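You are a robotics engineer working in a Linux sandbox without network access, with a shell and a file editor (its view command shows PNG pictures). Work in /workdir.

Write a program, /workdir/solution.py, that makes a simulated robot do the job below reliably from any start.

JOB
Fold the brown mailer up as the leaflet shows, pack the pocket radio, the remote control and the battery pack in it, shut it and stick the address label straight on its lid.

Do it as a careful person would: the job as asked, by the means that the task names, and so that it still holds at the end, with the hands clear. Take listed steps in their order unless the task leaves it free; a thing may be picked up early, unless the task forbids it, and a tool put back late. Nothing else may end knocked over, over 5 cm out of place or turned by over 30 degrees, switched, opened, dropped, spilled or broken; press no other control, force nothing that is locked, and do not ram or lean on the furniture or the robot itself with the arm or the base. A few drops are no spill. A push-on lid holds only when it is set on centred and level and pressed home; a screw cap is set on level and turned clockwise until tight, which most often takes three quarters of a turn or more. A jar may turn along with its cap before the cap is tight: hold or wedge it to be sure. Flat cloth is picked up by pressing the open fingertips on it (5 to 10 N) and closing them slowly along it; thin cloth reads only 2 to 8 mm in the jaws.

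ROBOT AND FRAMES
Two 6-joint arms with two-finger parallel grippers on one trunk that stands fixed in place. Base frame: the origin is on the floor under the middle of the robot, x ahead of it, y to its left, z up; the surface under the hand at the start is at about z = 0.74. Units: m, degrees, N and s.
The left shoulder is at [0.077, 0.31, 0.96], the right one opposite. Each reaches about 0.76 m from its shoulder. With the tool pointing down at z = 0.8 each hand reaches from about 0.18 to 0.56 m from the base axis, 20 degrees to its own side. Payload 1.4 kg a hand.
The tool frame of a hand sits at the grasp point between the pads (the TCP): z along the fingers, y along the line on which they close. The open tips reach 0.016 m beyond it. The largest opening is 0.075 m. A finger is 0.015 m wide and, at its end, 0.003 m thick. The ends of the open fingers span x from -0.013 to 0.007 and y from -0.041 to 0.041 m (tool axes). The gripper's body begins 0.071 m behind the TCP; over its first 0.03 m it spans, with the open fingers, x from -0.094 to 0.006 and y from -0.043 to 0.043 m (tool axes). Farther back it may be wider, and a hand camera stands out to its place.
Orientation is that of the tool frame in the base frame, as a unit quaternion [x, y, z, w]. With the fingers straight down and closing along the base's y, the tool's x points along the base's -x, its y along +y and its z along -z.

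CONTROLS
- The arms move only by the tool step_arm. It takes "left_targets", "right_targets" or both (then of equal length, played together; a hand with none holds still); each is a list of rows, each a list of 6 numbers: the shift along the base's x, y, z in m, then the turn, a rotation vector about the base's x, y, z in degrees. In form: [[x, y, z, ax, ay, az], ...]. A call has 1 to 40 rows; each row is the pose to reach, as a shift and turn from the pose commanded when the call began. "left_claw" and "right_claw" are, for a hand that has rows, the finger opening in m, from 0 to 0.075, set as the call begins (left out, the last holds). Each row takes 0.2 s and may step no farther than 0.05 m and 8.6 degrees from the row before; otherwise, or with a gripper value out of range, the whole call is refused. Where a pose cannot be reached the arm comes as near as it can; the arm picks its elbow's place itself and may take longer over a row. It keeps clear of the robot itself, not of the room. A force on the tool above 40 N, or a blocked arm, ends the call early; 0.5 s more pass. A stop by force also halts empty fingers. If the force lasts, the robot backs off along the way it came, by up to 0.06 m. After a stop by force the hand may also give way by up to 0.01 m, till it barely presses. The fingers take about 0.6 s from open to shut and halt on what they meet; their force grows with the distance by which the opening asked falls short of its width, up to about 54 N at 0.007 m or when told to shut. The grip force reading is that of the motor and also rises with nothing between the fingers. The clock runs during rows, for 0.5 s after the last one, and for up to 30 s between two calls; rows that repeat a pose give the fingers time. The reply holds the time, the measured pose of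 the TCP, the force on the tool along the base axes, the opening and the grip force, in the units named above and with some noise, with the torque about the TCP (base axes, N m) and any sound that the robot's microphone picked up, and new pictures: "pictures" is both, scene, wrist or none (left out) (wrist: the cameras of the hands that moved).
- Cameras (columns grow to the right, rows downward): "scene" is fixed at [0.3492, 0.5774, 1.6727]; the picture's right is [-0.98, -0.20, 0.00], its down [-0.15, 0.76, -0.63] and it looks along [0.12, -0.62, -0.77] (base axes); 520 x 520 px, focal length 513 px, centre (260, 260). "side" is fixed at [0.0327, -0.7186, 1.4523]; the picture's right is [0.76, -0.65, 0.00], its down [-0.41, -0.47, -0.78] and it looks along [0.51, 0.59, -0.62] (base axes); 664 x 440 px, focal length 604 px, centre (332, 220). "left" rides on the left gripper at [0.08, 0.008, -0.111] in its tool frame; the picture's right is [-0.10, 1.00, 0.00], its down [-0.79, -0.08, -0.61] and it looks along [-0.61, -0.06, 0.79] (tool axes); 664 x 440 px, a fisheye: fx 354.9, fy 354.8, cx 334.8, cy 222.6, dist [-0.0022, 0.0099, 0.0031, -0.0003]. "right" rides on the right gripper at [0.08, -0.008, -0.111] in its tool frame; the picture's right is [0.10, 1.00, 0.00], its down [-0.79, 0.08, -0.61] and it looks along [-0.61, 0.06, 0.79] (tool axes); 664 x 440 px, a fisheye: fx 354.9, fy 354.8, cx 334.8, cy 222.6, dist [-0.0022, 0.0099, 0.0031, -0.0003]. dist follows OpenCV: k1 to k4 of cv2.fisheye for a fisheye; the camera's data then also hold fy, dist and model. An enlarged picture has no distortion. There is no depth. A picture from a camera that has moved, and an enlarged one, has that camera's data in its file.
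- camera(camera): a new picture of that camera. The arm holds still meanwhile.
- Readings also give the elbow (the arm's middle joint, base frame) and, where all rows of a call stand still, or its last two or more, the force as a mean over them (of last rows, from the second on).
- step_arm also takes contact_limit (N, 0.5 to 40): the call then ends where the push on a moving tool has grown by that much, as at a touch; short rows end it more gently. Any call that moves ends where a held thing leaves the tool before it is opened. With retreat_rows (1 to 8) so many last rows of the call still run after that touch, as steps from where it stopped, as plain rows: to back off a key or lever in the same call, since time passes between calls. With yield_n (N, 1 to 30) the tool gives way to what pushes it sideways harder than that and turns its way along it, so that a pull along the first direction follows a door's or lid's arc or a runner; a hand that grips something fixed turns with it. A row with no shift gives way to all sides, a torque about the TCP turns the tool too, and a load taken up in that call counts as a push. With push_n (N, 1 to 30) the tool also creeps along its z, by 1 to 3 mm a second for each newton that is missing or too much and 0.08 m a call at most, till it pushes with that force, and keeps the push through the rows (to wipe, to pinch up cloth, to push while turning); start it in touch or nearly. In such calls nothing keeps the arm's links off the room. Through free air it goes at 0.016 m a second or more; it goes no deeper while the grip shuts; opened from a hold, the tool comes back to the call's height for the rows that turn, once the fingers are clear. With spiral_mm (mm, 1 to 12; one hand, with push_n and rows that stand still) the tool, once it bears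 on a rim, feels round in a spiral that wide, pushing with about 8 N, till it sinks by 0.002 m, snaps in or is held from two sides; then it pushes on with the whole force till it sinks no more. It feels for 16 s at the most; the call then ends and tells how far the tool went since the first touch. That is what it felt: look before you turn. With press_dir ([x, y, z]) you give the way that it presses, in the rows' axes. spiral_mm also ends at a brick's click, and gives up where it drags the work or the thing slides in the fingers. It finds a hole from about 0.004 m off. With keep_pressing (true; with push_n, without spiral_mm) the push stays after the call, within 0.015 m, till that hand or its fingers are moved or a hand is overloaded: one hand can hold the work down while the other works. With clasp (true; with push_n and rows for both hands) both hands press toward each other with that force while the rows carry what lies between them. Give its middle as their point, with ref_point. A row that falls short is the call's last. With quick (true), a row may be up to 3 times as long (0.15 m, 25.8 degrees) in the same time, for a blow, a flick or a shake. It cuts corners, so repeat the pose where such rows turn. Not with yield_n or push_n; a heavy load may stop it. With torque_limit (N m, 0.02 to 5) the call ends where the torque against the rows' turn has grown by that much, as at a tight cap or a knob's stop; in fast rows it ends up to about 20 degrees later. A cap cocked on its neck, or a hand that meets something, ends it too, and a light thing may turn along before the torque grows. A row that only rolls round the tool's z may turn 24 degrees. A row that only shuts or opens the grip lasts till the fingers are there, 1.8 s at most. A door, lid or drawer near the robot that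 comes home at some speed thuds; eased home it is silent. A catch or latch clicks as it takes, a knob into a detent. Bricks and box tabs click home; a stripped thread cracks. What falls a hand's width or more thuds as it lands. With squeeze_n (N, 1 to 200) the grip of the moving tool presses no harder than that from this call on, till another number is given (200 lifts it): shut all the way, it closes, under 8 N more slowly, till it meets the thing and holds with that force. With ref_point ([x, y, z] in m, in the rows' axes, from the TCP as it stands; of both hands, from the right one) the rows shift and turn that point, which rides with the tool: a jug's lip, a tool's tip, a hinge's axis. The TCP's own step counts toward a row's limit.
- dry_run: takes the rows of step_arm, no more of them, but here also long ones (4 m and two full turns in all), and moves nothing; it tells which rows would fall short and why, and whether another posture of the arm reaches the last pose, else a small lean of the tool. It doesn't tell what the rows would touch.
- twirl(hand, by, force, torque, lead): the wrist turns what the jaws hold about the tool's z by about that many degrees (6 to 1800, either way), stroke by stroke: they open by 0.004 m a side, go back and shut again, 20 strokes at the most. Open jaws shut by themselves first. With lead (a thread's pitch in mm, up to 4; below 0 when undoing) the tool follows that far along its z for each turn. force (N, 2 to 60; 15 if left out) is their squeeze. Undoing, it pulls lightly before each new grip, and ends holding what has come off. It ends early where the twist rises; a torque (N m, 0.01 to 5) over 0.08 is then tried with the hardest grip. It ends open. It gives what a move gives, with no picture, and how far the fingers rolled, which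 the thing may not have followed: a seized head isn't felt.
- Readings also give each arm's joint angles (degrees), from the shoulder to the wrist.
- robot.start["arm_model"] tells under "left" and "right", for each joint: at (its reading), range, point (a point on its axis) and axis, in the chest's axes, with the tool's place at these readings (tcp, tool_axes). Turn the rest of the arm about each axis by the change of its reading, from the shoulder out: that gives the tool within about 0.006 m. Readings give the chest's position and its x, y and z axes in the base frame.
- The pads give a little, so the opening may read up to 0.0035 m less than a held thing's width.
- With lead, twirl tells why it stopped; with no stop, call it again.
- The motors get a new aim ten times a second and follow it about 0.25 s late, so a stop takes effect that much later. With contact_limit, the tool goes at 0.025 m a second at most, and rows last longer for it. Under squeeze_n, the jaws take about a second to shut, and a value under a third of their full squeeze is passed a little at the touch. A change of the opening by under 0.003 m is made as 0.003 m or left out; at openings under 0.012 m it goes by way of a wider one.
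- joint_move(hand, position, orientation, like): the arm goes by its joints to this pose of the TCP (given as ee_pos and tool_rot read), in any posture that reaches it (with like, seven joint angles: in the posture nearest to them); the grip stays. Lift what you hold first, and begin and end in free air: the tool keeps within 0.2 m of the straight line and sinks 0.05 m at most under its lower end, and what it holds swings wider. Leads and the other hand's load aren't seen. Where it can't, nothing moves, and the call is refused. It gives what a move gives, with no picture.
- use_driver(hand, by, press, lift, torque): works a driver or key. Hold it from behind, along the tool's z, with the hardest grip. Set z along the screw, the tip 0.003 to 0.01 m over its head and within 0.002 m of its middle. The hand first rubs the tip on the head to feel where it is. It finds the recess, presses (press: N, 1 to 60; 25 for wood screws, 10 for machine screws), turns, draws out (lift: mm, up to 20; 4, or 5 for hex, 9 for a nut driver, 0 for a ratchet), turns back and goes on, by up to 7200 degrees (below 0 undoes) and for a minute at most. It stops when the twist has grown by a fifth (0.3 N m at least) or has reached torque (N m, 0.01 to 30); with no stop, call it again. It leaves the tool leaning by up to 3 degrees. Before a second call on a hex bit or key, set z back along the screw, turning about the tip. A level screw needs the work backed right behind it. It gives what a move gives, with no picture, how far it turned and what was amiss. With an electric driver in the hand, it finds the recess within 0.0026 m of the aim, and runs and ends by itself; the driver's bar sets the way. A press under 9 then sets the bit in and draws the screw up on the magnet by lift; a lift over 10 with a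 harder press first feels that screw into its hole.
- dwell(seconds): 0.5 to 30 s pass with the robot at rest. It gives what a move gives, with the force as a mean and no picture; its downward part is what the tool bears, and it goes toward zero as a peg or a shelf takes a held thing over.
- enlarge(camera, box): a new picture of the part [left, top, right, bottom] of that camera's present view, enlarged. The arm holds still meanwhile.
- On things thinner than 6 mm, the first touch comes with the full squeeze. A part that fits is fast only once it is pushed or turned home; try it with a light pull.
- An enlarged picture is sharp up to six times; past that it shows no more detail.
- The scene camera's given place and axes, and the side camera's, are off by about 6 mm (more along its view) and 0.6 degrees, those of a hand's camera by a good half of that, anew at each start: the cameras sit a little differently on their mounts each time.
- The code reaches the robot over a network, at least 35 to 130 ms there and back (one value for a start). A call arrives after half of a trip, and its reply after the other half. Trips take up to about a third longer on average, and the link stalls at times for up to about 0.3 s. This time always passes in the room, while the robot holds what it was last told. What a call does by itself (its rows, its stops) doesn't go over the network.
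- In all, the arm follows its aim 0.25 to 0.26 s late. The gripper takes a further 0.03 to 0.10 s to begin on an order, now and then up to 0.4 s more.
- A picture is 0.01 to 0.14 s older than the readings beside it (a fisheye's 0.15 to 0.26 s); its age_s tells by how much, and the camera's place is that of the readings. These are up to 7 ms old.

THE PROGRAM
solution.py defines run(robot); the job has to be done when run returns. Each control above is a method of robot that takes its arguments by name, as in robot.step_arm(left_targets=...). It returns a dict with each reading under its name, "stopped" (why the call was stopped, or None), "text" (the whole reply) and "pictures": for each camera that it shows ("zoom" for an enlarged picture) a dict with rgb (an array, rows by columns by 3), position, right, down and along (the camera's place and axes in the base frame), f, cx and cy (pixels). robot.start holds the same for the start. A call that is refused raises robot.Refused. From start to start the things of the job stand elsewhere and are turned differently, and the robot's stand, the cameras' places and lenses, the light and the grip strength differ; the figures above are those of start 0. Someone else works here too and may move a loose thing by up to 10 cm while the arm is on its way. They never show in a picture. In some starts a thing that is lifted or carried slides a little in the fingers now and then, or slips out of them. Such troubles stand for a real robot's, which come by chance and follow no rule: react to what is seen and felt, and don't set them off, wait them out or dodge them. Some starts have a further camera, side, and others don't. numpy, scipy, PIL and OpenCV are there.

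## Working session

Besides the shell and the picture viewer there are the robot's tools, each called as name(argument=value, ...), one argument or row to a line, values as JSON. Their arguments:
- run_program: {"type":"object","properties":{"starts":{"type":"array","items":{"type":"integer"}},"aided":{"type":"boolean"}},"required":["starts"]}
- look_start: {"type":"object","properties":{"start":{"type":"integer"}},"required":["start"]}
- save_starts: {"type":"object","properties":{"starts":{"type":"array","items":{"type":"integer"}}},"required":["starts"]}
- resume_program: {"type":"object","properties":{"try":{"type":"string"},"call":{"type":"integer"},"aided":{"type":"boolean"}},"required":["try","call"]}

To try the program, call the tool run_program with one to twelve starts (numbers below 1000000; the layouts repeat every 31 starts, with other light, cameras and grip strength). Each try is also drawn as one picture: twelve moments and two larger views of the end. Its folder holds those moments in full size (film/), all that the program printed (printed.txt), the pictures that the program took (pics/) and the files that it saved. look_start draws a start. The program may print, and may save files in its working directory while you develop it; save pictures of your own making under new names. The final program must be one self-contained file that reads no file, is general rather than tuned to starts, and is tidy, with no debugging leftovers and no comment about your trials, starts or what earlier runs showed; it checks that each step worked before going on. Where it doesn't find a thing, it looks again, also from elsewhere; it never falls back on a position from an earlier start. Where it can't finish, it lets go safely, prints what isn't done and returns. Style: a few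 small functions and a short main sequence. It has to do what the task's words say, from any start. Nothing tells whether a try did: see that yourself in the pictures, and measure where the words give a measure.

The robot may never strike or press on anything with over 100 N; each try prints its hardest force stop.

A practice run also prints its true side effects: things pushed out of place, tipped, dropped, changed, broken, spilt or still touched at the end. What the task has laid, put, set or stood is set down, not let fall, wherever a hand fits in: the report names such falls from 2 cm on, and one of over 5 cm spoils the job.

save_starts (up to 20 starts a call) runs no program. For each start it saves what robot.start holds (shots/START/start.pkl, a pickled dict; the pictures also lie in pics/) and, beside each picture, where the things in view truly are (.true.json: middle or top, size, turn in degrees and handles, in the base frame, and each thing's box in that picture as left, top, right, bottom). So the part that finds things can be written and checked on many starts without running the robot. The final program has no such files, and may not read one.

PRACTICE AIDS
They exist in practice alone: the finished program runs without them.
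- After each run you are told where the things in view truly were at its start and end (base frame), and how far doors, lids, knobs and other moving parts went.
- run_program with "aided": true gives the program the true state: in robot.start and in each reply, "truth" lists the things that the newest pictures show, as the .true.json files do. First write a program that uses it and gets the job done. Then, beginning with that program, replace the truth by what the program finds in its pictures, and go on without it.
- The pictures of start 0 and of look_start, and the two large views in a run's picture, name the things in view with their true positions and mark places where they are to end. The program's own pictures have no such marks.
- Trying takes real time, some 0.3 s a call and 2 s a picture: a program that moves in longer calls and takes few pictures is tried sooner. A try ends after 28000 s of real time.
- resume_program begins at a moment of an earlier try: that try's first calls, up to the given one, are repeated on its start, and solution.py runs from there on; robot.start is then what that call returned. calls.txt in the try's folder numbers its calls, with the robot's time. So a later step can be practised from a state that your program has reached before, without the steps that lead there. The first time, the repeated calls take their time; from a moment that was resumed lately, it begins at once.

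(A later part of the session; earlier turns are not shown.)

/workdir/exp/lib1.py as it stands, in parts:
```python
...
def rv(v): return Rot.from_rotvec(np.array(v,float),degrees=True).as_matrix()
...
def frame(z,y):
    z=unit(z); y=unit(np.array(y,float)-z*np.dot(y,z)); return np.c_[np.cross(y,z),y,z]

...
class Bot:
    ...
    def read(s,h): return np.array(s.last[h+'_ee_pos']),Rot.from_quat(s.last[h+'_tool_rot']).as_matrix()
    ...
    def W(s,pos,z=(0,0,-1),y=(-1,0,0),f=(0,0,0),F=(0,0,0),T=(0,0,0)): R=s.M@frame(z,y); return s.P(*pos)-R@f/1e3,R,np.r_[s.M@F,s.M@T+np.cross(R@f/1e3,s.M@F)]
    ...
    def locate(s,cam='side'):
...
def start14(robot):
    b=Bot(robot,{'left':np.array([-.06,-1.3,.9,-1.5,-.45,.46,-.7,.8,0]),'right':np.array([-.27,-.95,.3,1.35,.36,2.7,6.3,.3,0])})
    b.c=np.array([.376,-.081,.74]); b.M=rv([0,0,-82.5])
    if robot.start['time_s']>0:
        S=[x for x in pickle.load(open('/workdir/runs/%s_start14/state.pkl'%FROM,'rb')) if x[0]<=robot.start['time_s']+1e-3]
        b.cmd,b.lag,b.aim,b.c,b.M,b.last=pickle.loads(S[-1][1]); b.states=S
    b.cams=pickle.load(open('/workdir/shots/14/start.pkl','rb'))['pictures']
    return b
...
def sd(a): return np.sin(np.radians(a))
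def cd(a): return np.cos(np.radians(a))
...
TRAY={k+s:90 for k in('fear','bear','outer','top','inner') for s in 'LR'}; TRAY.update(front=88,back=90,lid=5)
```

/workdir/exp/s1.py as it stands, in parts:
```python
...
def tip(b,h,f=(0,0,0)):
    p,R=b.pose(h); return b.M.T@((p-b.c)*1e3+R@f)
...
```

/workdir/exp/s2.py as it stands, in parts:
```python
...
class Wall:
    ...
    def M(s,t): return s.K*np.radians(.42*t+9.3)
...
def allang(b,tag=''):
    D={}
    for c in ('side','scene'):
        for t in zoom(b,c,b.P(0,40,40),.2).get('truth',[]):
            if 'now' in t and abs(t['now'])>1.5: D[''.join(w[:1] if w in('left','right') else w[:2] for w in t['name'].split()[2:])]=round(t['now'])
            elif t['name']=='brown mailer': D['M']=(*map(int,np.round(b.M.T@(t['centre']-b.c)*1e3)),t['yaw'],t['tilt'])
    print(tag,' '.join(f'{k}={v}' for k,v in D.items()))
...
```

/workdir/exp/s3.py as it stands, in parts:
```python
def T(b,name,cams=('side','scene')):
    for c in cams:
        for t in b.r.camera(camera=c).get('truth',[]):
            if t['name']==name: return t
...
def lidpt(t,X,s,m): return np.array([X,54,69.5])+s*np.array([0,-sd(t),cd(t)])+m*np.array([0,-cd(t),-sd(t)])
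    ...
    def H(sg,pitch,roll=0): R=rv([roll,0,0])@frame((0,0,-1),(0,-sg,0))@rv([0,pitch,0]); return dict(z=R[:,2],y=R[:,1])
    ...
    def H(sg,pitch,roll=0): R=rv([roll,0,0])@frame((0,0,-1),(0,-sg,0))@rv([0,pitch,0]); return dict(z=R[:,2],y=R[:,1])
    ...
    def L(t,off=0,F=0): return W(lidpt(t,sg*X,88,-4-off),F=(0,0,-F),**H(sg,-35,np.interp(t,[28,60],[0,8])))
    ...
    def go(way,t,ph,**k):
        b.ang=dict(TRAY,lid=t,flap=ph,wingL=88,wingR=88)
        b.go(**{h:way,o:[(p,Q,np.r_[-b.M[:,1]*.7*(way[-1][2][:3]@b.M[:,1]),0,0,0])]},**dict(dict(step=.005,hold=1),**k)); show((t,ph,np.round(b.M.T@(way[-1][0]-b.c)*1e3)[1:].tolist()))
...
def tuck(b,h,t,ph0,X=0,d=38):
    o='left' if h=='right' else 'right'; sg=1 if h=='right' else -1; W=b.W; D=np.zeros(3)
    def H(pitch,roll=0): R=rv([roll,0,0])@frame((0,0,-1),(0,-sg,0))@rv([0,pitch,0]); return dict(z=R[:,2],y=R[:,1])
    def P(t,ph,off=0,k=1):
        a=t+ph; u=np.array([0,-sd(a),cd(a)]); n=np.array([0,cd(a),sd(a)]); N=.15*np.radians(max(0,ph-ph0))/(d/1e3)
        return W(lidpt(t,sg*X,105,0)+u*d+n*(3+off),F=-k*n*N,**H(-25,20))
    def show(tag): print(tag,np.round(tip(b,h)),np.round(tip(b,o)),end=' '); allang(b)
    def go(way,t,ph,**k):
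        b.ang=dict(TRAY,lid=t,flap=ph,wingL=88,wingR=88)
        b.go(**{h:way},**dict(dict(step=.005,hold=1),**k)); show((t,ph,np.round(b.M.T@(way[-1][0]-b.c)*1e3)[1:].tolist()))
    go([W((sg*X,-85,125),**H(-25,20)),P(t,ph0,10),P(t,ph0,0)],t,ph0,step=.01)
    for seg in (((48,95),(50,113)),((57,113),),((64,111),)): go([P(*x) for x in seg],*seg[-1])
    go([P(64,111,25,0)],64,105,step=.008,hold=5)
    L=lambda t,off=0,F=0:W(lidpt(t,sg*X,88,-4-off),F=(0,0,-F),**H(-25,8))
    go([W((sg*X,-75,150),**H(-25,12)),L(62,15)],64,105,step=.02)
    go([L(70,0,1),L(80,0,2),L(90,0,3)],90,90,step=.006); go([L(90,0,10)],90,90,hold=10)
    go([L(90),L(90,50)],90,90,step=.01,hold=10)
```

```bash
cd /workdir; python3 - <<'E'
s=open('exp/s3.py').read()
s=s.replace("""    go([W((sg*X,-75,150),**H(-25,12)),L(62,15)],64,105,step=.02)
""","""    p,Q,F=b.aim[o]; b.go(**{o:[(p+b.M@[0,.02,0],Q,F*0),(p+b.M@[-sg*.04,.03,.05],Q,F*0),(p+b.M@[-sg*.2,.0,.09],Q,F*0)]},step=.02)
    go([W((sg*X,-75,150),**H(-25,12)),L(62,15)],64,105,step=.02)
""")
open('exp/s3.py','w').write(s)
E
./mk e41 443
```

```text
tuck 589 n=10 rfing:flap=2@8
tuck 590 n=7 rfing:flap=1@5
tuck 590 n=4 rfing:flap=1@0
tuck 590 n=4 rfing:flap=1@0
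tuck 591 n=9 rfing:flap=1@0
tuck 595 n=12 rfing:lid=2@10
tuck 595 n=12 rfing:lid=2@0
tuck 596 n=18 rfing:lid=2@0
dry ok 30 calls
```

resume_program(
  try="runs/088_start14",
  call=443,
  aided=true,
)

```text
start 14: the program ran to its end; ended at 564 s after 30 calls; force stops 0; side effects: none; picture: runs/089_start14/film.png
truly, at the start (base frame, m): brown mailer middle [0.376, -0.081, 0.741], turned -82.0 degrees; pocket radio middle [0.334, 0.216, 0.748], turned -82.0 degrees; brown mailer inside top [0.38, -0.08, 0.743], turned -82.0 degrees; remote control middle [0.462, 0.275, 0.748], turned -116.0 degrees; battery pack middle [0.545, 0.192, 0.748], turned -96.0 degrees; address label middle [0.449, -0.428, 0.815], turned -71.0 degrees; brown mailer front wall middle [0.289, -0.093, 0.741], turned to 0.0 degrees (shut 90.0, open 0.0); brown mailer right front ear middle [0.306, -0.21, 0.741], turned to -0.0 degrees (shut 90.0, open 0.0); brown mailer right outer wall middle [0.393, -0.212, 0.741], turned to -0.0 degrees (shut 90.0, open 0.0); brown mailer left front ear middle [0.274, 0.025, 0.741], turned to -0.0 degrees (shut 90.0, open 0.0); brown mailer right wall top middle [0.398, -0.249, 0.741], turned to 0.0 degrees (shut 90.0, open 0.0); brown mailer back wall middle [0.463, -0.069, 0.741], turned to -0.0 degrees (shut 90.0, open 0.0); brown mailer left outer wall middle [0.358, 0.05, 0.741], turned to -0.0 degrees (shut 90.0, open 0.0); brown mailer right back ear middle [0.477, -0.187, 0.741], turned to 0.0 degrees (shut 90.0, open 0.0); brown mailer right inner wall middle [0.403, -0.286, 0.741], turned to 0.0 degrees (shut 90.0, open 0.0); brown mailer left wall top middle [0.353, 0.087, 0.741], turned to 0.0 degrees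 (shut 90.0, open 0.0)
truly, at the end (base frame, m): brown mailer middle [0.453, 0.003, 0.741], turned -83.0 degrees; pocket radio middle [0.456, 0.014, 0.766], turned -84.0 degrees; brown mailer inside top [0.457, 0.003, 0.743], turned -83.0 degrees; remote control middle [0.449, 0.015, 0.751], turned -83.0 degrees; battery pack middle [0.566, 0.188, 0.748], turned -98.0 degrees; address label middle [0.449, -0.428, 0.815], turned -71.0 degrees; brown mailer tuck flap middle [0.408, -0.003, 0.869], turned to 76.0 degrees (shut 90.0, open 0.0); brown mailer lid middle [0.471, 0.005, 0.847], turned to 43.8 degrees (shut 90.0, open 0.0); brown mailer front wall middle [0.4, -0.004, 0.775], turned to 90.6 degrees (shut 90.0, open 0.0); brown mailer right lid wing middle [0.464, -0.084, 0.83], turned to 88.2 degrees (shut 90.0, open 0.0); brown mailer right wall top middle [0.465, -0.092, 0.81], turned to 85.4 degrees (shut 90.0, open 0.0); brown mailer left lid wing middle [0.442, 0.09, 0.83], turned to 88.2 degrees (shut 90.0, open 0.0); brown mailer right front ear middle [0.436, -0.095, 0.774], turned to 89.5 degrees (shut 90.0, open 0.0); brown mailer left wall top middle [0.442, 0.097, 0.809], turned to 92.2 degrees (shut 90.0, open 0.0); brown mailer right inner wall middle [0.465, -0.088, 0.777], turned to 94.0 degrees (shut 90.0, open 0.0); brown mailer right outer wall middle [0.466, -0.095, 0.776], turned to 89.6 degrees (shut 90.0, open 0.0)
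truly, parts that move: brown mailer front wall turns from 90 (shut) to 0 (open) degrees: 0 at the start, 0 to 91.2 on the way, 90.6 at the end; brown mailer right front ear turns from 90 (shut) to 0 (open) degrees: -0 at the start, -0 to 89.5 on the way, 89.5 at the end; brown mailer right outer wall turns from 90 (shut) to 0 (open) degrees: -0 at the start, -0 to 89.6 on the way, 89.6 at the end; brown mailer left front ear turns from 90 (shut) to 0 (open) degrees: -0 at the start, -0 to -0 on the way, -0 at the end; brown mailer right wall top turns from 90 (shut) to 0 (open) degrees: 0 at the start, 0 to 85.4 on the way, 85.4 at the end; brown mailer back wall turns from 90 (shut) to 0 (open) degrees: -0 at the start, -0 to 91.1 on the way, 90.3 at the end; brown mailer left outer wall turns from 90 (shut) to 0 (open) degrees: -0 at the start, -0 to 89.6 on the way, 89.6 at the end; brown mailer right back ear turns from 90 (shut) to 0 (open) degrees: 0 at the start, 0 to 0 on the way, 0 at the end
(46, 80, [-54.0, 123.0]) [  1. -55. 121.] [ 3. 59. 51.]  M=(0, 0, 1, -85.0, 0) tufl=83 bawa=90 li=46 lbaea=90 frwa=91 lliwi=88 lwato=92 linwa=87 rliwi=88 louwa=90 rinwa=94 rwato=85
(50, 113, [-40.0, 102.0]) [  1. -39. 102.] [ 3. 59. 51.]  M=(0, 1, 1, -85.0, 0) tufl=114 bawa=90 li=48 frwa=91 lbaea=90 rliwi=88 lliwi=88 lwato=92 linwa=87 rwato=85 louwa=90 rinwa=94
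(57, 113, [-44.0, 90.0]) [  0. -41.  93.] [ 3. 59. 51.]  M=(0, 1, 1, -85.0, 0) tufl=116 bawa=90 li=49 frwa=91 rliwi=88 lbaea=90 lliwi=88 lwato=92 linwa=87 rwato=85 louwa=90 rfrea=90
(64, 111, [-47.0, 78.0]) [  0. -43.  80.] [ 3. 60. 51.]  M=(0, 1, 1, -85.0, 0) tufl=116 bawa=90 frwa=91 li=50 rliwi=88 lbaea=90 lliwi=88 rwato=85 lwato=92 linwa=87 rfrea=90 louwa=90
(64, 105, [-72.0, 80.0]) [ -1. -72.  79.] [ 3. 60. 51.]  M=(0, 1, 1, -85.0, 0) bawa=90 tufl=80 frwa=91 li=50 lbaea=90 lliwi=88 lwato=92 linwa=87 rliwi=88 louwa=90 rfrea=90 rinwa=94
(64, 105, [-15.0, 128.0]) [ -1. -18. 131.] [-202.   58.  138.]  M=(-2, 23, 1, -84.0, 0) tufl=82 li=50 frwa=91 rliwi=88 lliwi=88 rwato=85 lwato=92 rfrea=90 rinwa=94 bawa=90 rouwa=90 linwa=87
(90, 90, [-34.0, 74.0]) [  6. -45.  62.] [-202.   58.  138.]  M=(-2, 25, 1, -83.0, 0) tufl=92 frwa=91 li=61 rliwi=89 rfrea=90 rwato=85 rinwa=94 rouwa=90 lliwi=88 lwato=92 linwa=87 bawa=90
(90, 90, [-34.0, 74.0]) [ 19. -61.  40.] [-202.   58.  138.]  M=(-2, 25, 1, -83.0, 0) frwa=91 tufl=81 rfrea=90 li=61 rliwi=89 rinwa=94 rwato=85 rouwa=90 lliwi=88 bawa=90 linwa=87 lwato=92
(90, 90, [-34.0, 123.0]) [  1. -37. 120.] [-202.   58.  139.]  M=(-8, 37, 1, -83.0, 0) tufl=76 li=44 frwa=91 rliwi=88 rwato=85 lliwi=88 rfrea=90 lwato=92 rinwa=94 rouwa=90 louwa=90 lbaea=90
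```

View /workdir/runs/089_start14/film.png

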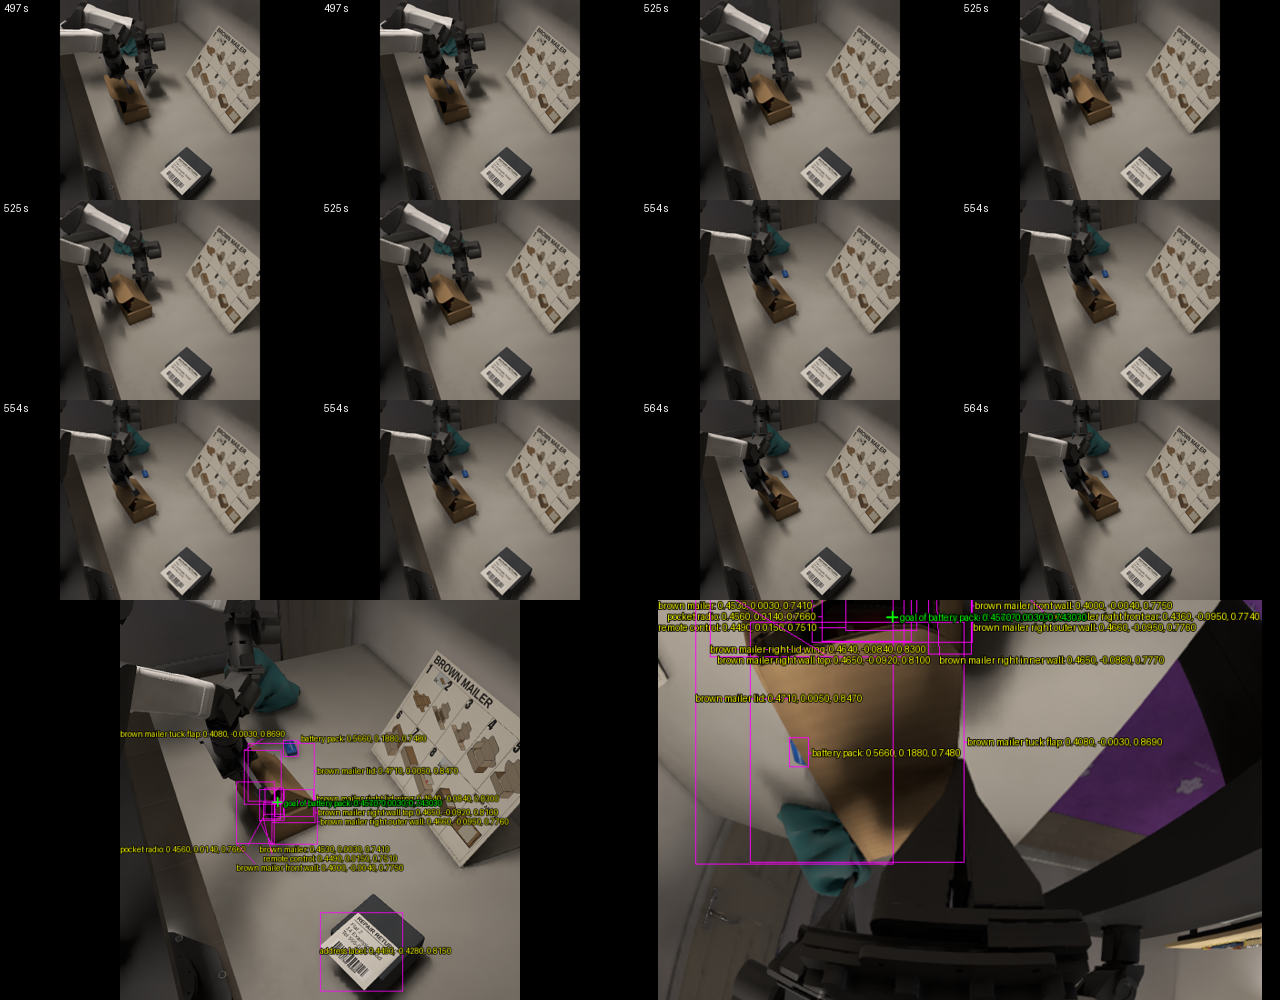

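```bash
cd /workdir; ls runs/089_start14/pics | head -50; cat runs/089_start14/calls.txt | tail -32
```

```text
513_zoom.json
513_zoom.png
514_zoom.json
514_zoom.png
516_zoom.json
516_zoom.png
517_zoom.json
517_zoom.png
519_zoom.json
519_zoom.png
520_zoom.json
520_zoom.png
522_zoom.json
522_zoom.png
523_zoom.json
523_zoom.png
525_zoom.json
525_zoom.png
526_zoom.json
526_zoom.png
528_zoom.json
528_zoom.png
529_zoom.json
529_zoom.png
533_zoom.json
533_zoom.png
534_zoom.json
534_zoom.png
536_zoom.json
536_zoom.png
537_zoom.json
537_zoom.png
539_zoom.json
539_zoom.png
540_zoom.json
540_zoom.png
542_zoom.json
542_zoom.png
543_zoom.json
543_zoom.png
442 534.9 s enlarge
443 537.3 s step_arm
444 537.4 s enlarge
445 537.4 s enlarge
446 540.2 s step_arm
447 540.3 s enlarge
448 540.3 s enlarge
449 542.3 s step_arm
450 542.4 s enlarge
451 542.5 s enlarge
452 543.8 s step_arm
453 543.9 s enlarge
454 543.9 s enlarge
455 545.3 s step_arm
456 545.4 s enlarge
457 545.5 s enlarge
458 547.8 s step_arm
459 547.9 s enlarge
460 548.0 s enlarge
461 551.3 s step_arm
462 553.7 s step_arm
463 553.8 s enlarge
464 553.8 s enlarge
465 556.8 s step_arm
466 556.9 s enlarge
467 556.9 s enlarge
468 559.9 s step_arm
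469 560.0 s enlarge
470 560.0 s enlarge
471 564.2 s step_arm
472 564.3 s enlarge
473 564.3 s enlarge
```

```bash
cd /workdir
cat >> exp/s3.py <<'E'
def tuck(b,h,t,ph0,X=0,d=43,pitch=-25):
    o='left' if h=='right' else 'right'; sg=1 if h=='right' else -1; W=b.W
    def H(pitch,roll=0): R=rv([roll,0,0])@frame((0,0,-1),(0,-sg,0))@rv([0,pitch,0]); return dict(z=R[:,2],y=R[:,1])
    def P(t,ph,off=0,F=0):
        r=t+ph/2-90; u=np.array([0,sd(r),-cd(r)]); hh=90-ph/2
        return W(lidpt(t,sg*X,105,0)+u*(d*cd(hh)-1.4*sd(hh)-off-2),F=u*F,**H(pitch,r))
    wd=lambda ph:(2*d*cd(ph/2)+2.8*sd(ph/2))/1e3
    def show(tag): print(tag,np.round(tip(b,h)),b.last[h+'_opening'],np.round(tip(b,o)),end=' '); allang(b)
    def go(way,t,ph,w=None,**k):
        b.ang=dict(TRAY,lid=t,flap=ph,wingL=88,wingR=88)
        if w is not None: k[h+'_claw']=w
        b.go(**{h:way},**dict(dict(step=.005,hold=1),**k)); show((t,ph,np.round(b.M.T@(way[-1][0]-b.c)*1e3)[1:].tolist()))
    go([W((sg*X,-90,130),**H(pitch,10)),W((sg*X,-70,175),**H(pitch,5)),P(t,ph0,45)],t,ph0,step=.02)
    go([P(t,ph0,10)],t,ph0,.075,step=.012)
    go([P(t,ph0)],t,ph0,wd(ph0))
    for ph in (92,104,118): go([P(t+2,ph,0,.5)],t+2,ph,wd(ph),squeeze_n=200)
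    go([P(55,118,0,1)],55,118); go([P(63,118,0,1)],63,118)
    go([P(63,118)],63,110,.07,hold=3); go([P(63,118,50)],63,110,step=.015)
    p,Q,F=b.aim[o]; b.go(**{o:[(p+b.M@[0,.02,0],Q,F*0),(p+b.M@[-sg*.04,.03,.05],Q,F*0),(p+b.M@[-sg*.2,.0,.09],Q,F*0)]},step=.02)
    L=lambda t,off=0,F=0:W(lidpt(t,sg*X,88,-4-off),F=(0,0,-F),**H(-25,8))
    go([L(62,22)],64,105,0,step=.02,hold=3)
    go([L(70,0,1),L(80,0,2),L(90,0,3)],90,90,step=.006); go([L(90,0,10)],90,90,hold=10)
    go([L(90),L(90,50)],90,90,step=.01,hold=10)
E
./mk e41 443
```

```text
tuck 609 n=10 LR=7@8
tuck 610 n=4 LR=0@1
tuck 611 n=3 LR=1@0 rfing:lid=2@1 rfing:flap=2@1
tuck 612 n=3 rfing:lid=2@0 LR=0@0 rfing:flap=2@1
tuck 612 n=2 rfing:lid=2@0 rfing:flap=2@0 LR=11@0
tuck 612 n=3 rfing:lid=1@0 LR=17@0 rfing:flap=2@1
tuck 613 n=3 rfing:flap=2@0 LR=23@0 rfing:lid=2@1
tuck 613 n=4 rfing:flap=1@1 LR=30@0 rfing:lid=2@2
tuck 614 n=4 LR=26@0
tuck 614 n=5 LR=29@0
tuck 618 n=13 rfing:lid=2@11
tuck 618 n=12 rfing:lid=2@0
tuck 619 n=18 rfing:lid=2@0
dry ok 45 calls
```

```bash
cd /workdir; python3 - <<'E'
s=open('exp/s3.py').read()
i=s.rindex('def tuck'); a,t=s[:i],s[i:]
line="    p,Q,F=b.aim[o]; b.go(**{o:[(p+b.M@[0,.02,0],Q,F*0),(p+b.M@[-sg*.04,.03,.05],Q,F*0),(p+b.M@[-sg*.2,.0,.09],Q,F*0)]},step=.02)\n"
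t=t.replace(line,'').replace("    go([W((sg*X,-90,130)",line+"    go([W((sg*X,-90,130)")
open('exp/s3.py','w').write(a+t)
E
./mk e41 443
```

```text
tuck 612 n=3 rfing:lid=2@1 rfing:flap=2@1
tuck 613 n=3 rfing:lid=2@0 rfing:flap=2@1
tuck 613 n=2 rfing:lid=2@0 rfing:flap=2@0
tuck 613 n=3 rfing:lid=1@0 rfing:flap=2@1
tuck 614 n=3 rfing:flap=2@0 rfing:lid=2@1
tuck 614 n=4 rfing:flap=1@1 rfing:lid=2@2
tuck 618 n=13 rfing:lid=2@11
tuck 618 n=12 rfing:lid=2@0
tuck 619 n=18 rfing:lid=2@0
dry ok 45 calls
```

resume_program(
  try="runs/088_start14",
  call=443,
  aided=true,
)

```text
start 14: the program ran to its end; ended at 569 s after 45 calls; force stops 0; side effects: none; picture: runs/090_start14/film.png
truly, at the start (base frame, m): brown mailer middle [0.376, -0.081, 0.741], turned -82.0 degrees; pocket radio middle [0.334, 0.216, 0.748], turned -82.0 degrees; brown mailer inside top [0.38, -0.08, 0.743], turned -82.0 degrees; remote control middle [0.462, 0.275, 0.748], turned -116.0 degrees; battery pack middle [0.545, 0.192, 0.748], turned -96.0 degrees; address label middle [0.449, -0.428, 0.815], turned -71.0 degrees; brown mailer front wall middle [0.289, -0.093, 0.741], turned to 0.0 degrees (shut 90.0, open 0.0); brown mailer right front ear middle [0.306, -0.21, 0.741], turned to -0.0 degrees (shut 90.0, open 0.0); brown mailer right outer wall middle [0.393, -0.212, 0.741], turned to -0.0 degrees (shut 90.0, open 0.0); brown mailer left front ear middle [0.274, 0.025, 0.741], turned to -0.0 degrees (shut 90.0, open 0.0); brown mailer right wall top middle [0.398, -0.249, 0.741], turned to 0.0 degrees (shut 90.0, open 0.0); brown mailer back wall middle [0.463, -0.069, 0.741], turned to -0.0 degrees (shut 90.0, open 0.0); brown mailer left outer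 wall middle [0.358, 0.05, 0.741], turned to -0.0 degrees (shut 90.0, open 0.0); brown mailer right back ear middle [0.477, -0.187, 0.741], turned to 0.0 degrees (shut 90.0, open 0.0); brown mailer right inner wall middle [0.403, -0.286, 0.741], turned to 0.0 degrees (shut 90.0, open 0.0); brown mailer left wall top middle [0.353, 0.087, 0.741], turned to 0.0 degrees (shut 90.0, open 0.0)
truly, at the end (base frame, m): brown mailer middle [0.434, -0.005, 0.741], turned -85.0 degrees; pocket radio middle [0.437, 0.005, 0.766], turned -87.0 degrees; remote control middle [0.43, 0.007, 0.751], turned -85.0 degrees; battery pack middle [0.566, 0.188, 0.748], turned -98.0 degrees; address label middle [0.449, -0.428, 0.815], turned -71.0 degrees; brown mailer tuck flap middle [0.368, -0.011, 0.833], turned to 63.5 degrees (shut 90.0, open 0.0); brown mailer lid middle [0.439, -0.005, 0.831], turned to 64.7 degrees (shut 90.0, open 0.0); brown mailer front wall middle [0.381, -0.01, 0.775], turned to 91.1 degrees (shut 90.0, open 0.0); brown mailer right lid wing middle [0.436, -0.093, 0.808], turned to 88.7 degrees (shut 90.0, open 0.0); brown mailer right wall top middle [0.442, -0.1, 0.81], turned to 85.4 degrees (shut 90.0, open 0.0); brown mailer left lid wing middle [0.421, 0.082, 0.808], turned to 88.6 degrees (shut 90.0, open 0.0); brown mailer right front ear middle [0.413, -0.102, 0.774], turned to 89.5 degrees (shut 90.0, open 0.0); brown mailer left wall top middle [0.426, 0.09, 0.809], turned to 92.1 degrees (shut 90.0, open 0.0); brown mailer right inner wall middle [0.442, -0.096, 0.777], turned to 93.9 degrees (shut 90.0, open 0.0); brown mailer right outer wall middle [0.442, -0.103, 0.776], turned to 89.6 degrees (shut 90.0, open 0.0); brown mailer back wall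 middle [0.487, -0.001, 0.776], turned to 91.1 degrees (shut 90.0, open 0.0)
truly, parts that move: brown mailer front wall turns from 90 (shut) to 0 (open) degrees: 0 at the start, 0 to 91.1 on the way, 91.1 at the end; brown mailer right front ear turns from 90 (shut) to 0 (open) degrees: -0 at the start, -0 to 89.5 on the way, 89.5 at the end; brown mailer right outer wall turns from 90 (shut) to 0 (open) degrees: -0 at the start, -0 to 89.6 on the way, 89.6 at the end; brown mailer left front ear turns from 90 (shut) to 0 (open) degrees: -0 at the start, -0 to -0 on the way, -0 at the end; brown mailer right wall top turns from 90 (shut) to 0 (open) degrees: 0 at the start, 0 to 85.4 on the way, 85.4 at the end; brown mailer back wall turns from 90 (shut) to 0 (open) degrees: -0 at the start, -0 to 91.1 on the way, 91.1 at the end; brown mailer left outer wall turns from 90 (shut) to 0 (open) degrees: -0 at the start, -0 to 89.6 on the way, 89.6 at the end; brown mailer right back ear turns from 90 (shut) to 0 (open) degrees: 0 at the start, 0 to 0 on the way, 0 at the end
(46, 80, [-20.0, 163.0]) [  2. -20. 163.] 0.0 [-198.   59.  139.]  M=(0, 0, 1, -85.0, 0) tufl=80 li=46 rliwi=88 lliwi=88 rwato=85 frwa=91 lwato=92 bawa=90 rinwa=94 lbaea=90
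(46, 80, [-23.0, 128.0]) [ -0. -24. 128.] 0.075 [-198.   59.  139.]  M=(0, 0, 1, -85.0, 0) tufl=80 li=46 rliwi=88 frwa=91 lliwi=88 rwato=85 lwato=92 bawa=90 rinwa=94 rfrea=90
(46, 80, [-23.0, 118.0]) [ -1. -24. 119.] 0.068 [-198.   59.  139.]  M=(0, 0, 1, -85.0, 0) tufl=80 li=46 rliwi=88 frwa=91 lliwi=88 rwato=85 lwato=92 bawa=90 rinwa=94 rfrea=90
(48, 92, [-22.0, 112.0]) [ -1. -26. 110.] 0.0616 [-198.   59.  139.]  M=(0, 0, 1, -85.0, 0) tufl=86 li=54 frwa=91 rliwi=88 lliwi=88 rwato=85 lwato=92 bawa=90 rinwa=94 rfrea=90
(48, 104, [-19.0, 109.0]) [ -1. -24. 108.] 0.0557 [-198.   59.  139.]  M=(0, 2, 1, -85.0, 0) tufl=91 li=56 frwa=91 rliwi=88 lliwi=88 rwato=85 lwato=92 bawa=90 rinwa=94 rfrea=90
(48, 118, [-14.0, 107.0]) [ -1. -21. 104.] 0.0468 [-198.   59.  139.]  M=(0, 6, 1, -85.0, 0) tufl=99 li=59 frwa=91 rliwi=88 lliwi=88 rwato=85 lwato=92 bawa=90 rinwa=94 rfrea=90
(55, 118, [-18.0, 99.0]) [ -2. -21.  98.] 0.0468 [-198.   59.  139.]  M=(-1, 11, 1, -85.0, 0) tufl=97 li=63 frwa=91 rliwi=89 lliwi=89 rwato=85 lwato=92 bawa=90 rfrea=90 rinwa=94
(63, 118, [-21.0, 88.0]) [ -3. -20.  91.] 0.0468 [-198.   59.  139.]  M=(-2, 17, 1, -85.0, 0) tufl=96 li=67 frwa=91 rliwi=89 rwato=85 lliwi=89 lwato=92 rfrea=90 rinwa=94 bawa=91
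(63, 110, [-21.0, 88.0]) [ -3. -21.  91.] 0.0697 [-198.   59.  139.]  M=(-2, 17, 1, -85.0, 0) tufl=86 li=67 frwa=91 rliwi=89 rwato=85 lliwi=89 rfrea=90 lwato=92 rinwa=94 bawa=91
(63, 110, [-48.0, 131.0]) [ -1. -49. 129.] 0.0697 [-198.   59.  139.]  M=(-2, 17, 1, -85.0, 0) tufl=80 li=67 frwa=91 rliwi=89 rwato=85 lliwi=89 lwato=92 rfrea=90 rinwa=94 rouwa=90
(64, 105, [-11.0, 134.0]) [  1. -12. 133.] 0.0 [-198.   59.  139.]  M=(-2, 17, 1, -85.0, 0) li=67 tufl=80 frwa=91 rliwi=89 rwato=85 lliwi=89 lwato=92 bawa=91 rinwa=94 rfrea=90
(90, 90, [-34.0, 74.0]) [  0. -32.  80.] 0.0 [-198.   59.  139.]  M=(-2, 17, 1, -85.0, 0) tufl=58 li=86 frwa=91 rwato=85 rliwi=89 rfrea=90 rinwa=94 rouwa=90 lliwi=89 lwato=92
(90, 90, [-34.0, 74.0]) [  0. -33.  77.] 0.0 [-198.   59.  139.]  M=(-2, 17, 1, -85.0, 0) tufl=45 li=87 frwa=91 rwato=85 rliwi=89 rfrea=90 rinwa=94 rouwa=90 lliwi=89 lwato=92
(90, 90, [-34.0, 123.0]) [  2. -35. 121.] 0.0 [-198.   59.  139.]  M=(-2, 17, 1, -85.0, 0) tufl=64 li=65 frwa=91 rliwi=89 rwato=85 lliwi=89 rfrea=90 lwato=92 rinwa=94 rouwa=90
```

```bash
cd /workdir
cat > exp/s4.py <<'E'
def HH(sg,pitch,roll=0): R=rv([roll,0,0])@frame((0,0,-1),(0,-sg,0))@rv([0,pitch,0]); return dict(z=R[:,2],y=R[:,1])
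def shut(b,X=14):
    h,o='right','left'; W=b.W; H=lambda pitch,roll=0:HH(1,pitch,roll)
    def P(t,ph,off=0,k=0,d=50,roll=14):
        a=t+ph; u=np.array([0,-sd(a),cd(a)]); n=np.array([0,cd(a),sd(a)]); N=.45*np.radians(np.clip(ph,0,.47*ph+4))/(d/1e3)
        return W(lidpt(t,X,105,0)+u*d+n*(3+off),F=k*(-n*N-u*N*.3),**H(-25,roll))
    def show(tag): print(tag,np.round(tip(b,h)),np.round(tip(b,o)),end=' '); allang(b)
    p,Q,F=b.aim[o]
    def go(way,t,ph,back=True,**k):
        b.ang=dict(TRAY,lid=t,flap=ph,wingL=88,wingR=88)
        if back: k[o]=[(p,Q,np.r_[-b.M[:,1]*.7*(way[-1][2][:3]@b.M[:,1]),0,0,0])]
        b.go(**{h:way},**dict(dict(step=.005,hold=1),**k)); show((t,ph,np.round(b.M.T@(way[-1][0]-b.c)*1e3)[1:].tolist()))
    go([P(t,ph,0,1) for t,ph in ((57,0),(70,2),(80,4),(88,8),(88,20),(88,32),(87,46))],87,46,step=.008,hold=8)
    go([P(88,22),P(70,22),P(60,20,12),W((X,-125,150),**H(-25,5))],60,24,step=.012)
    E=lambda Y,z,F,roll:W((X,Y,z),F=(0,F,0),**H(-25,roll))
    go([E(-125,86,0,4),E(-108,86,0,4)],64,24,step=.012)
    go([E(-95,83,2,6),E(-75,78,3,10)],55,80)
    go([E(-55,77,3.5,15),E(-38,77,4,18)],45,115)
    go([E(-38,54,3,15)],55,115)
    L=lambda t,off=0,F=0,X=-45,s=62:W(lidpt(t,X,s,-4-off),F=(0,0,-F),**HH(-1,-42,0))
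    b.go(left=[(p+b.M@[0,.015,0],Q,F*0),(p+b.M@[-.06,.02,.06],Q,F*0),L(45,15)],right=[E(-40,54,1,15)],step=.015); show('over')
    b.ang=dict(TRAY,lid=70,flap=105,wingL=88,wingR=88)
    b.go(left=[L(55,0,1),L(72,0,3)],step=.005,hold=2); show('press')
    go([E(-46,72,0,18),E(-70,105,0,18),W((X+150,-70,150),**H(-25,10))],72,100,False,step=.008)
    b.ang=dict(TRAY,lid=90,flap=90,wingL=88,wingR=88)
    b.go(left=[L(80,0,3),L(90,0,6)],step=.005,hold=2); show('shut')
    b.go(left=[L(90,0,14)],hold=10); show('hard')
    b.go(left=[L(90),L(90,60)],step=.01,hold=10); show('rest')
E
sed -i 's#exp/s3.py exp#exp/s3.py exp/s4.py exp#' mk
cat > exp/e42.py <<'E'
FROM='086'
def run(robot):
    b=start14(robot); b.locate(); shut(b)
E
./mk e42 402
```

```text
shut 632 n=34 lfing:back=0@0 lfing:lid=1@0 rfing:flap=1@25
shut 633 n=15 lfing:back=0@0 lfing:lid=1@0 rfing:flap=0@5 rhand:flap=1@0
shut 635 n=9 lfing:back=0@0 lfing:lid=1@0 rfing:flap=1@7
shut 636 n=9 lfing:back=0@0 lfing:lid=1@0 rfing:flap=1@6
shut 637 n=10 lfing:back=0@0 lfing:lid=1@0 lhand:lid=6@0 rhand:lid=8@8 rhand:flap=8@8 rfing:flap=1@7
shut 638 n=6 lfing:back=0@0 lfing:lid=1@0 rfing:flap=0@0 rfing:lid=1@2 rhand:lid=1@4 rhand:flap=0@4
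shut 640 n=11 rfing:flap=0@0 rhand:lid=1@0 rhand:flap=1@0 LR=3@10
shut 642 n=12 LR=1@9 lfing:lid=0@9
shut 643 n=30 rfing:lid=0@0 rfing:flap=0@0 LR=0@1
shut 645 n=7 lfing:lid=1@4
shut 646 n=12 lfing:lid=1@0
shut 647 n=20 lfing:lid=1@0
dry ok 38 calls
```

```bash
cd /workdir; python3 - <<'E'
s=open('exp/s4.py').read()
s=s.replace("E=lambda Y,z,F,roll:W((X,Y,z),F=(0,F,0),**H(-25,roll))","E=lambda Y,z,F,roll:W((X,Y,z),F=(0,F,0),**H(-42,roll))")
s=s.replace("X=-45,s=62:W(lidpt(t,X,s,-4-off),F=(0,0,-F),**HH(-1,-42,0))","X=-60,s=62:W(lidpt(t,X,s,-4-off),F=(0,0,-F),**HH(-1,-48,0))")
s=s.replace("W((X,-125,150),**H(-25,5))","W((X,-125,150),**H(-35,5))").replace("**H(-25,10))],72","**H(-42,10))],72")
open('exp/s4.py','w').write(s)
E
./mk e42 402
```

```text
shut 632 n=34 lfing:back=0@0 lfing:lid=1@0 rfing:flap=1@25
shut 633 n=15 lfing:back=0@0 lfing:lid=1@0 rfing:flap=0@5 rhand:flap=1@0
shut 635 n=9 lfing:back=0@0 lfing:lid=1@0 rfing:flap=0@7
shut 636 n=9 lfing:back=0@0 lfing:lid=1@0 rfing:flap=0@6 rhand:lid=9@7 rhand:flap=9@7
shut 637 n=10 lfing:back=0@0 lfing:lid=1@0 lhand:lid=6@0 rhand:flap=1@4 rhand:lid=1@5 rfing:flap=1@7
shut 638 n=6 lfing:back=0@0 lfing:lid=1@0 rfing:lid=0@0 rfing:flap=0@0 rhand:lid=1@0 rhand:flap=0@2 rhand:wingR=5@4
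shut 640 n=11 rfing:flap=1@0 rhand:lid=1@0 rhand:flap=1@0 rhand:wingR=5@0
shut 642 n=12 lfing:lid=1@8
shut 643 n=30 rfing:lid=1@0 rfing:flap=0@0 rhand:lid=11@0 rhand:flap=11@0
shut 645 n=7 lfing:lid=0@4
shut 646 n=12 lfing:lid=0@0
shut 647 n=20 lfing:lid=0@0
dry ok 38 calls
```

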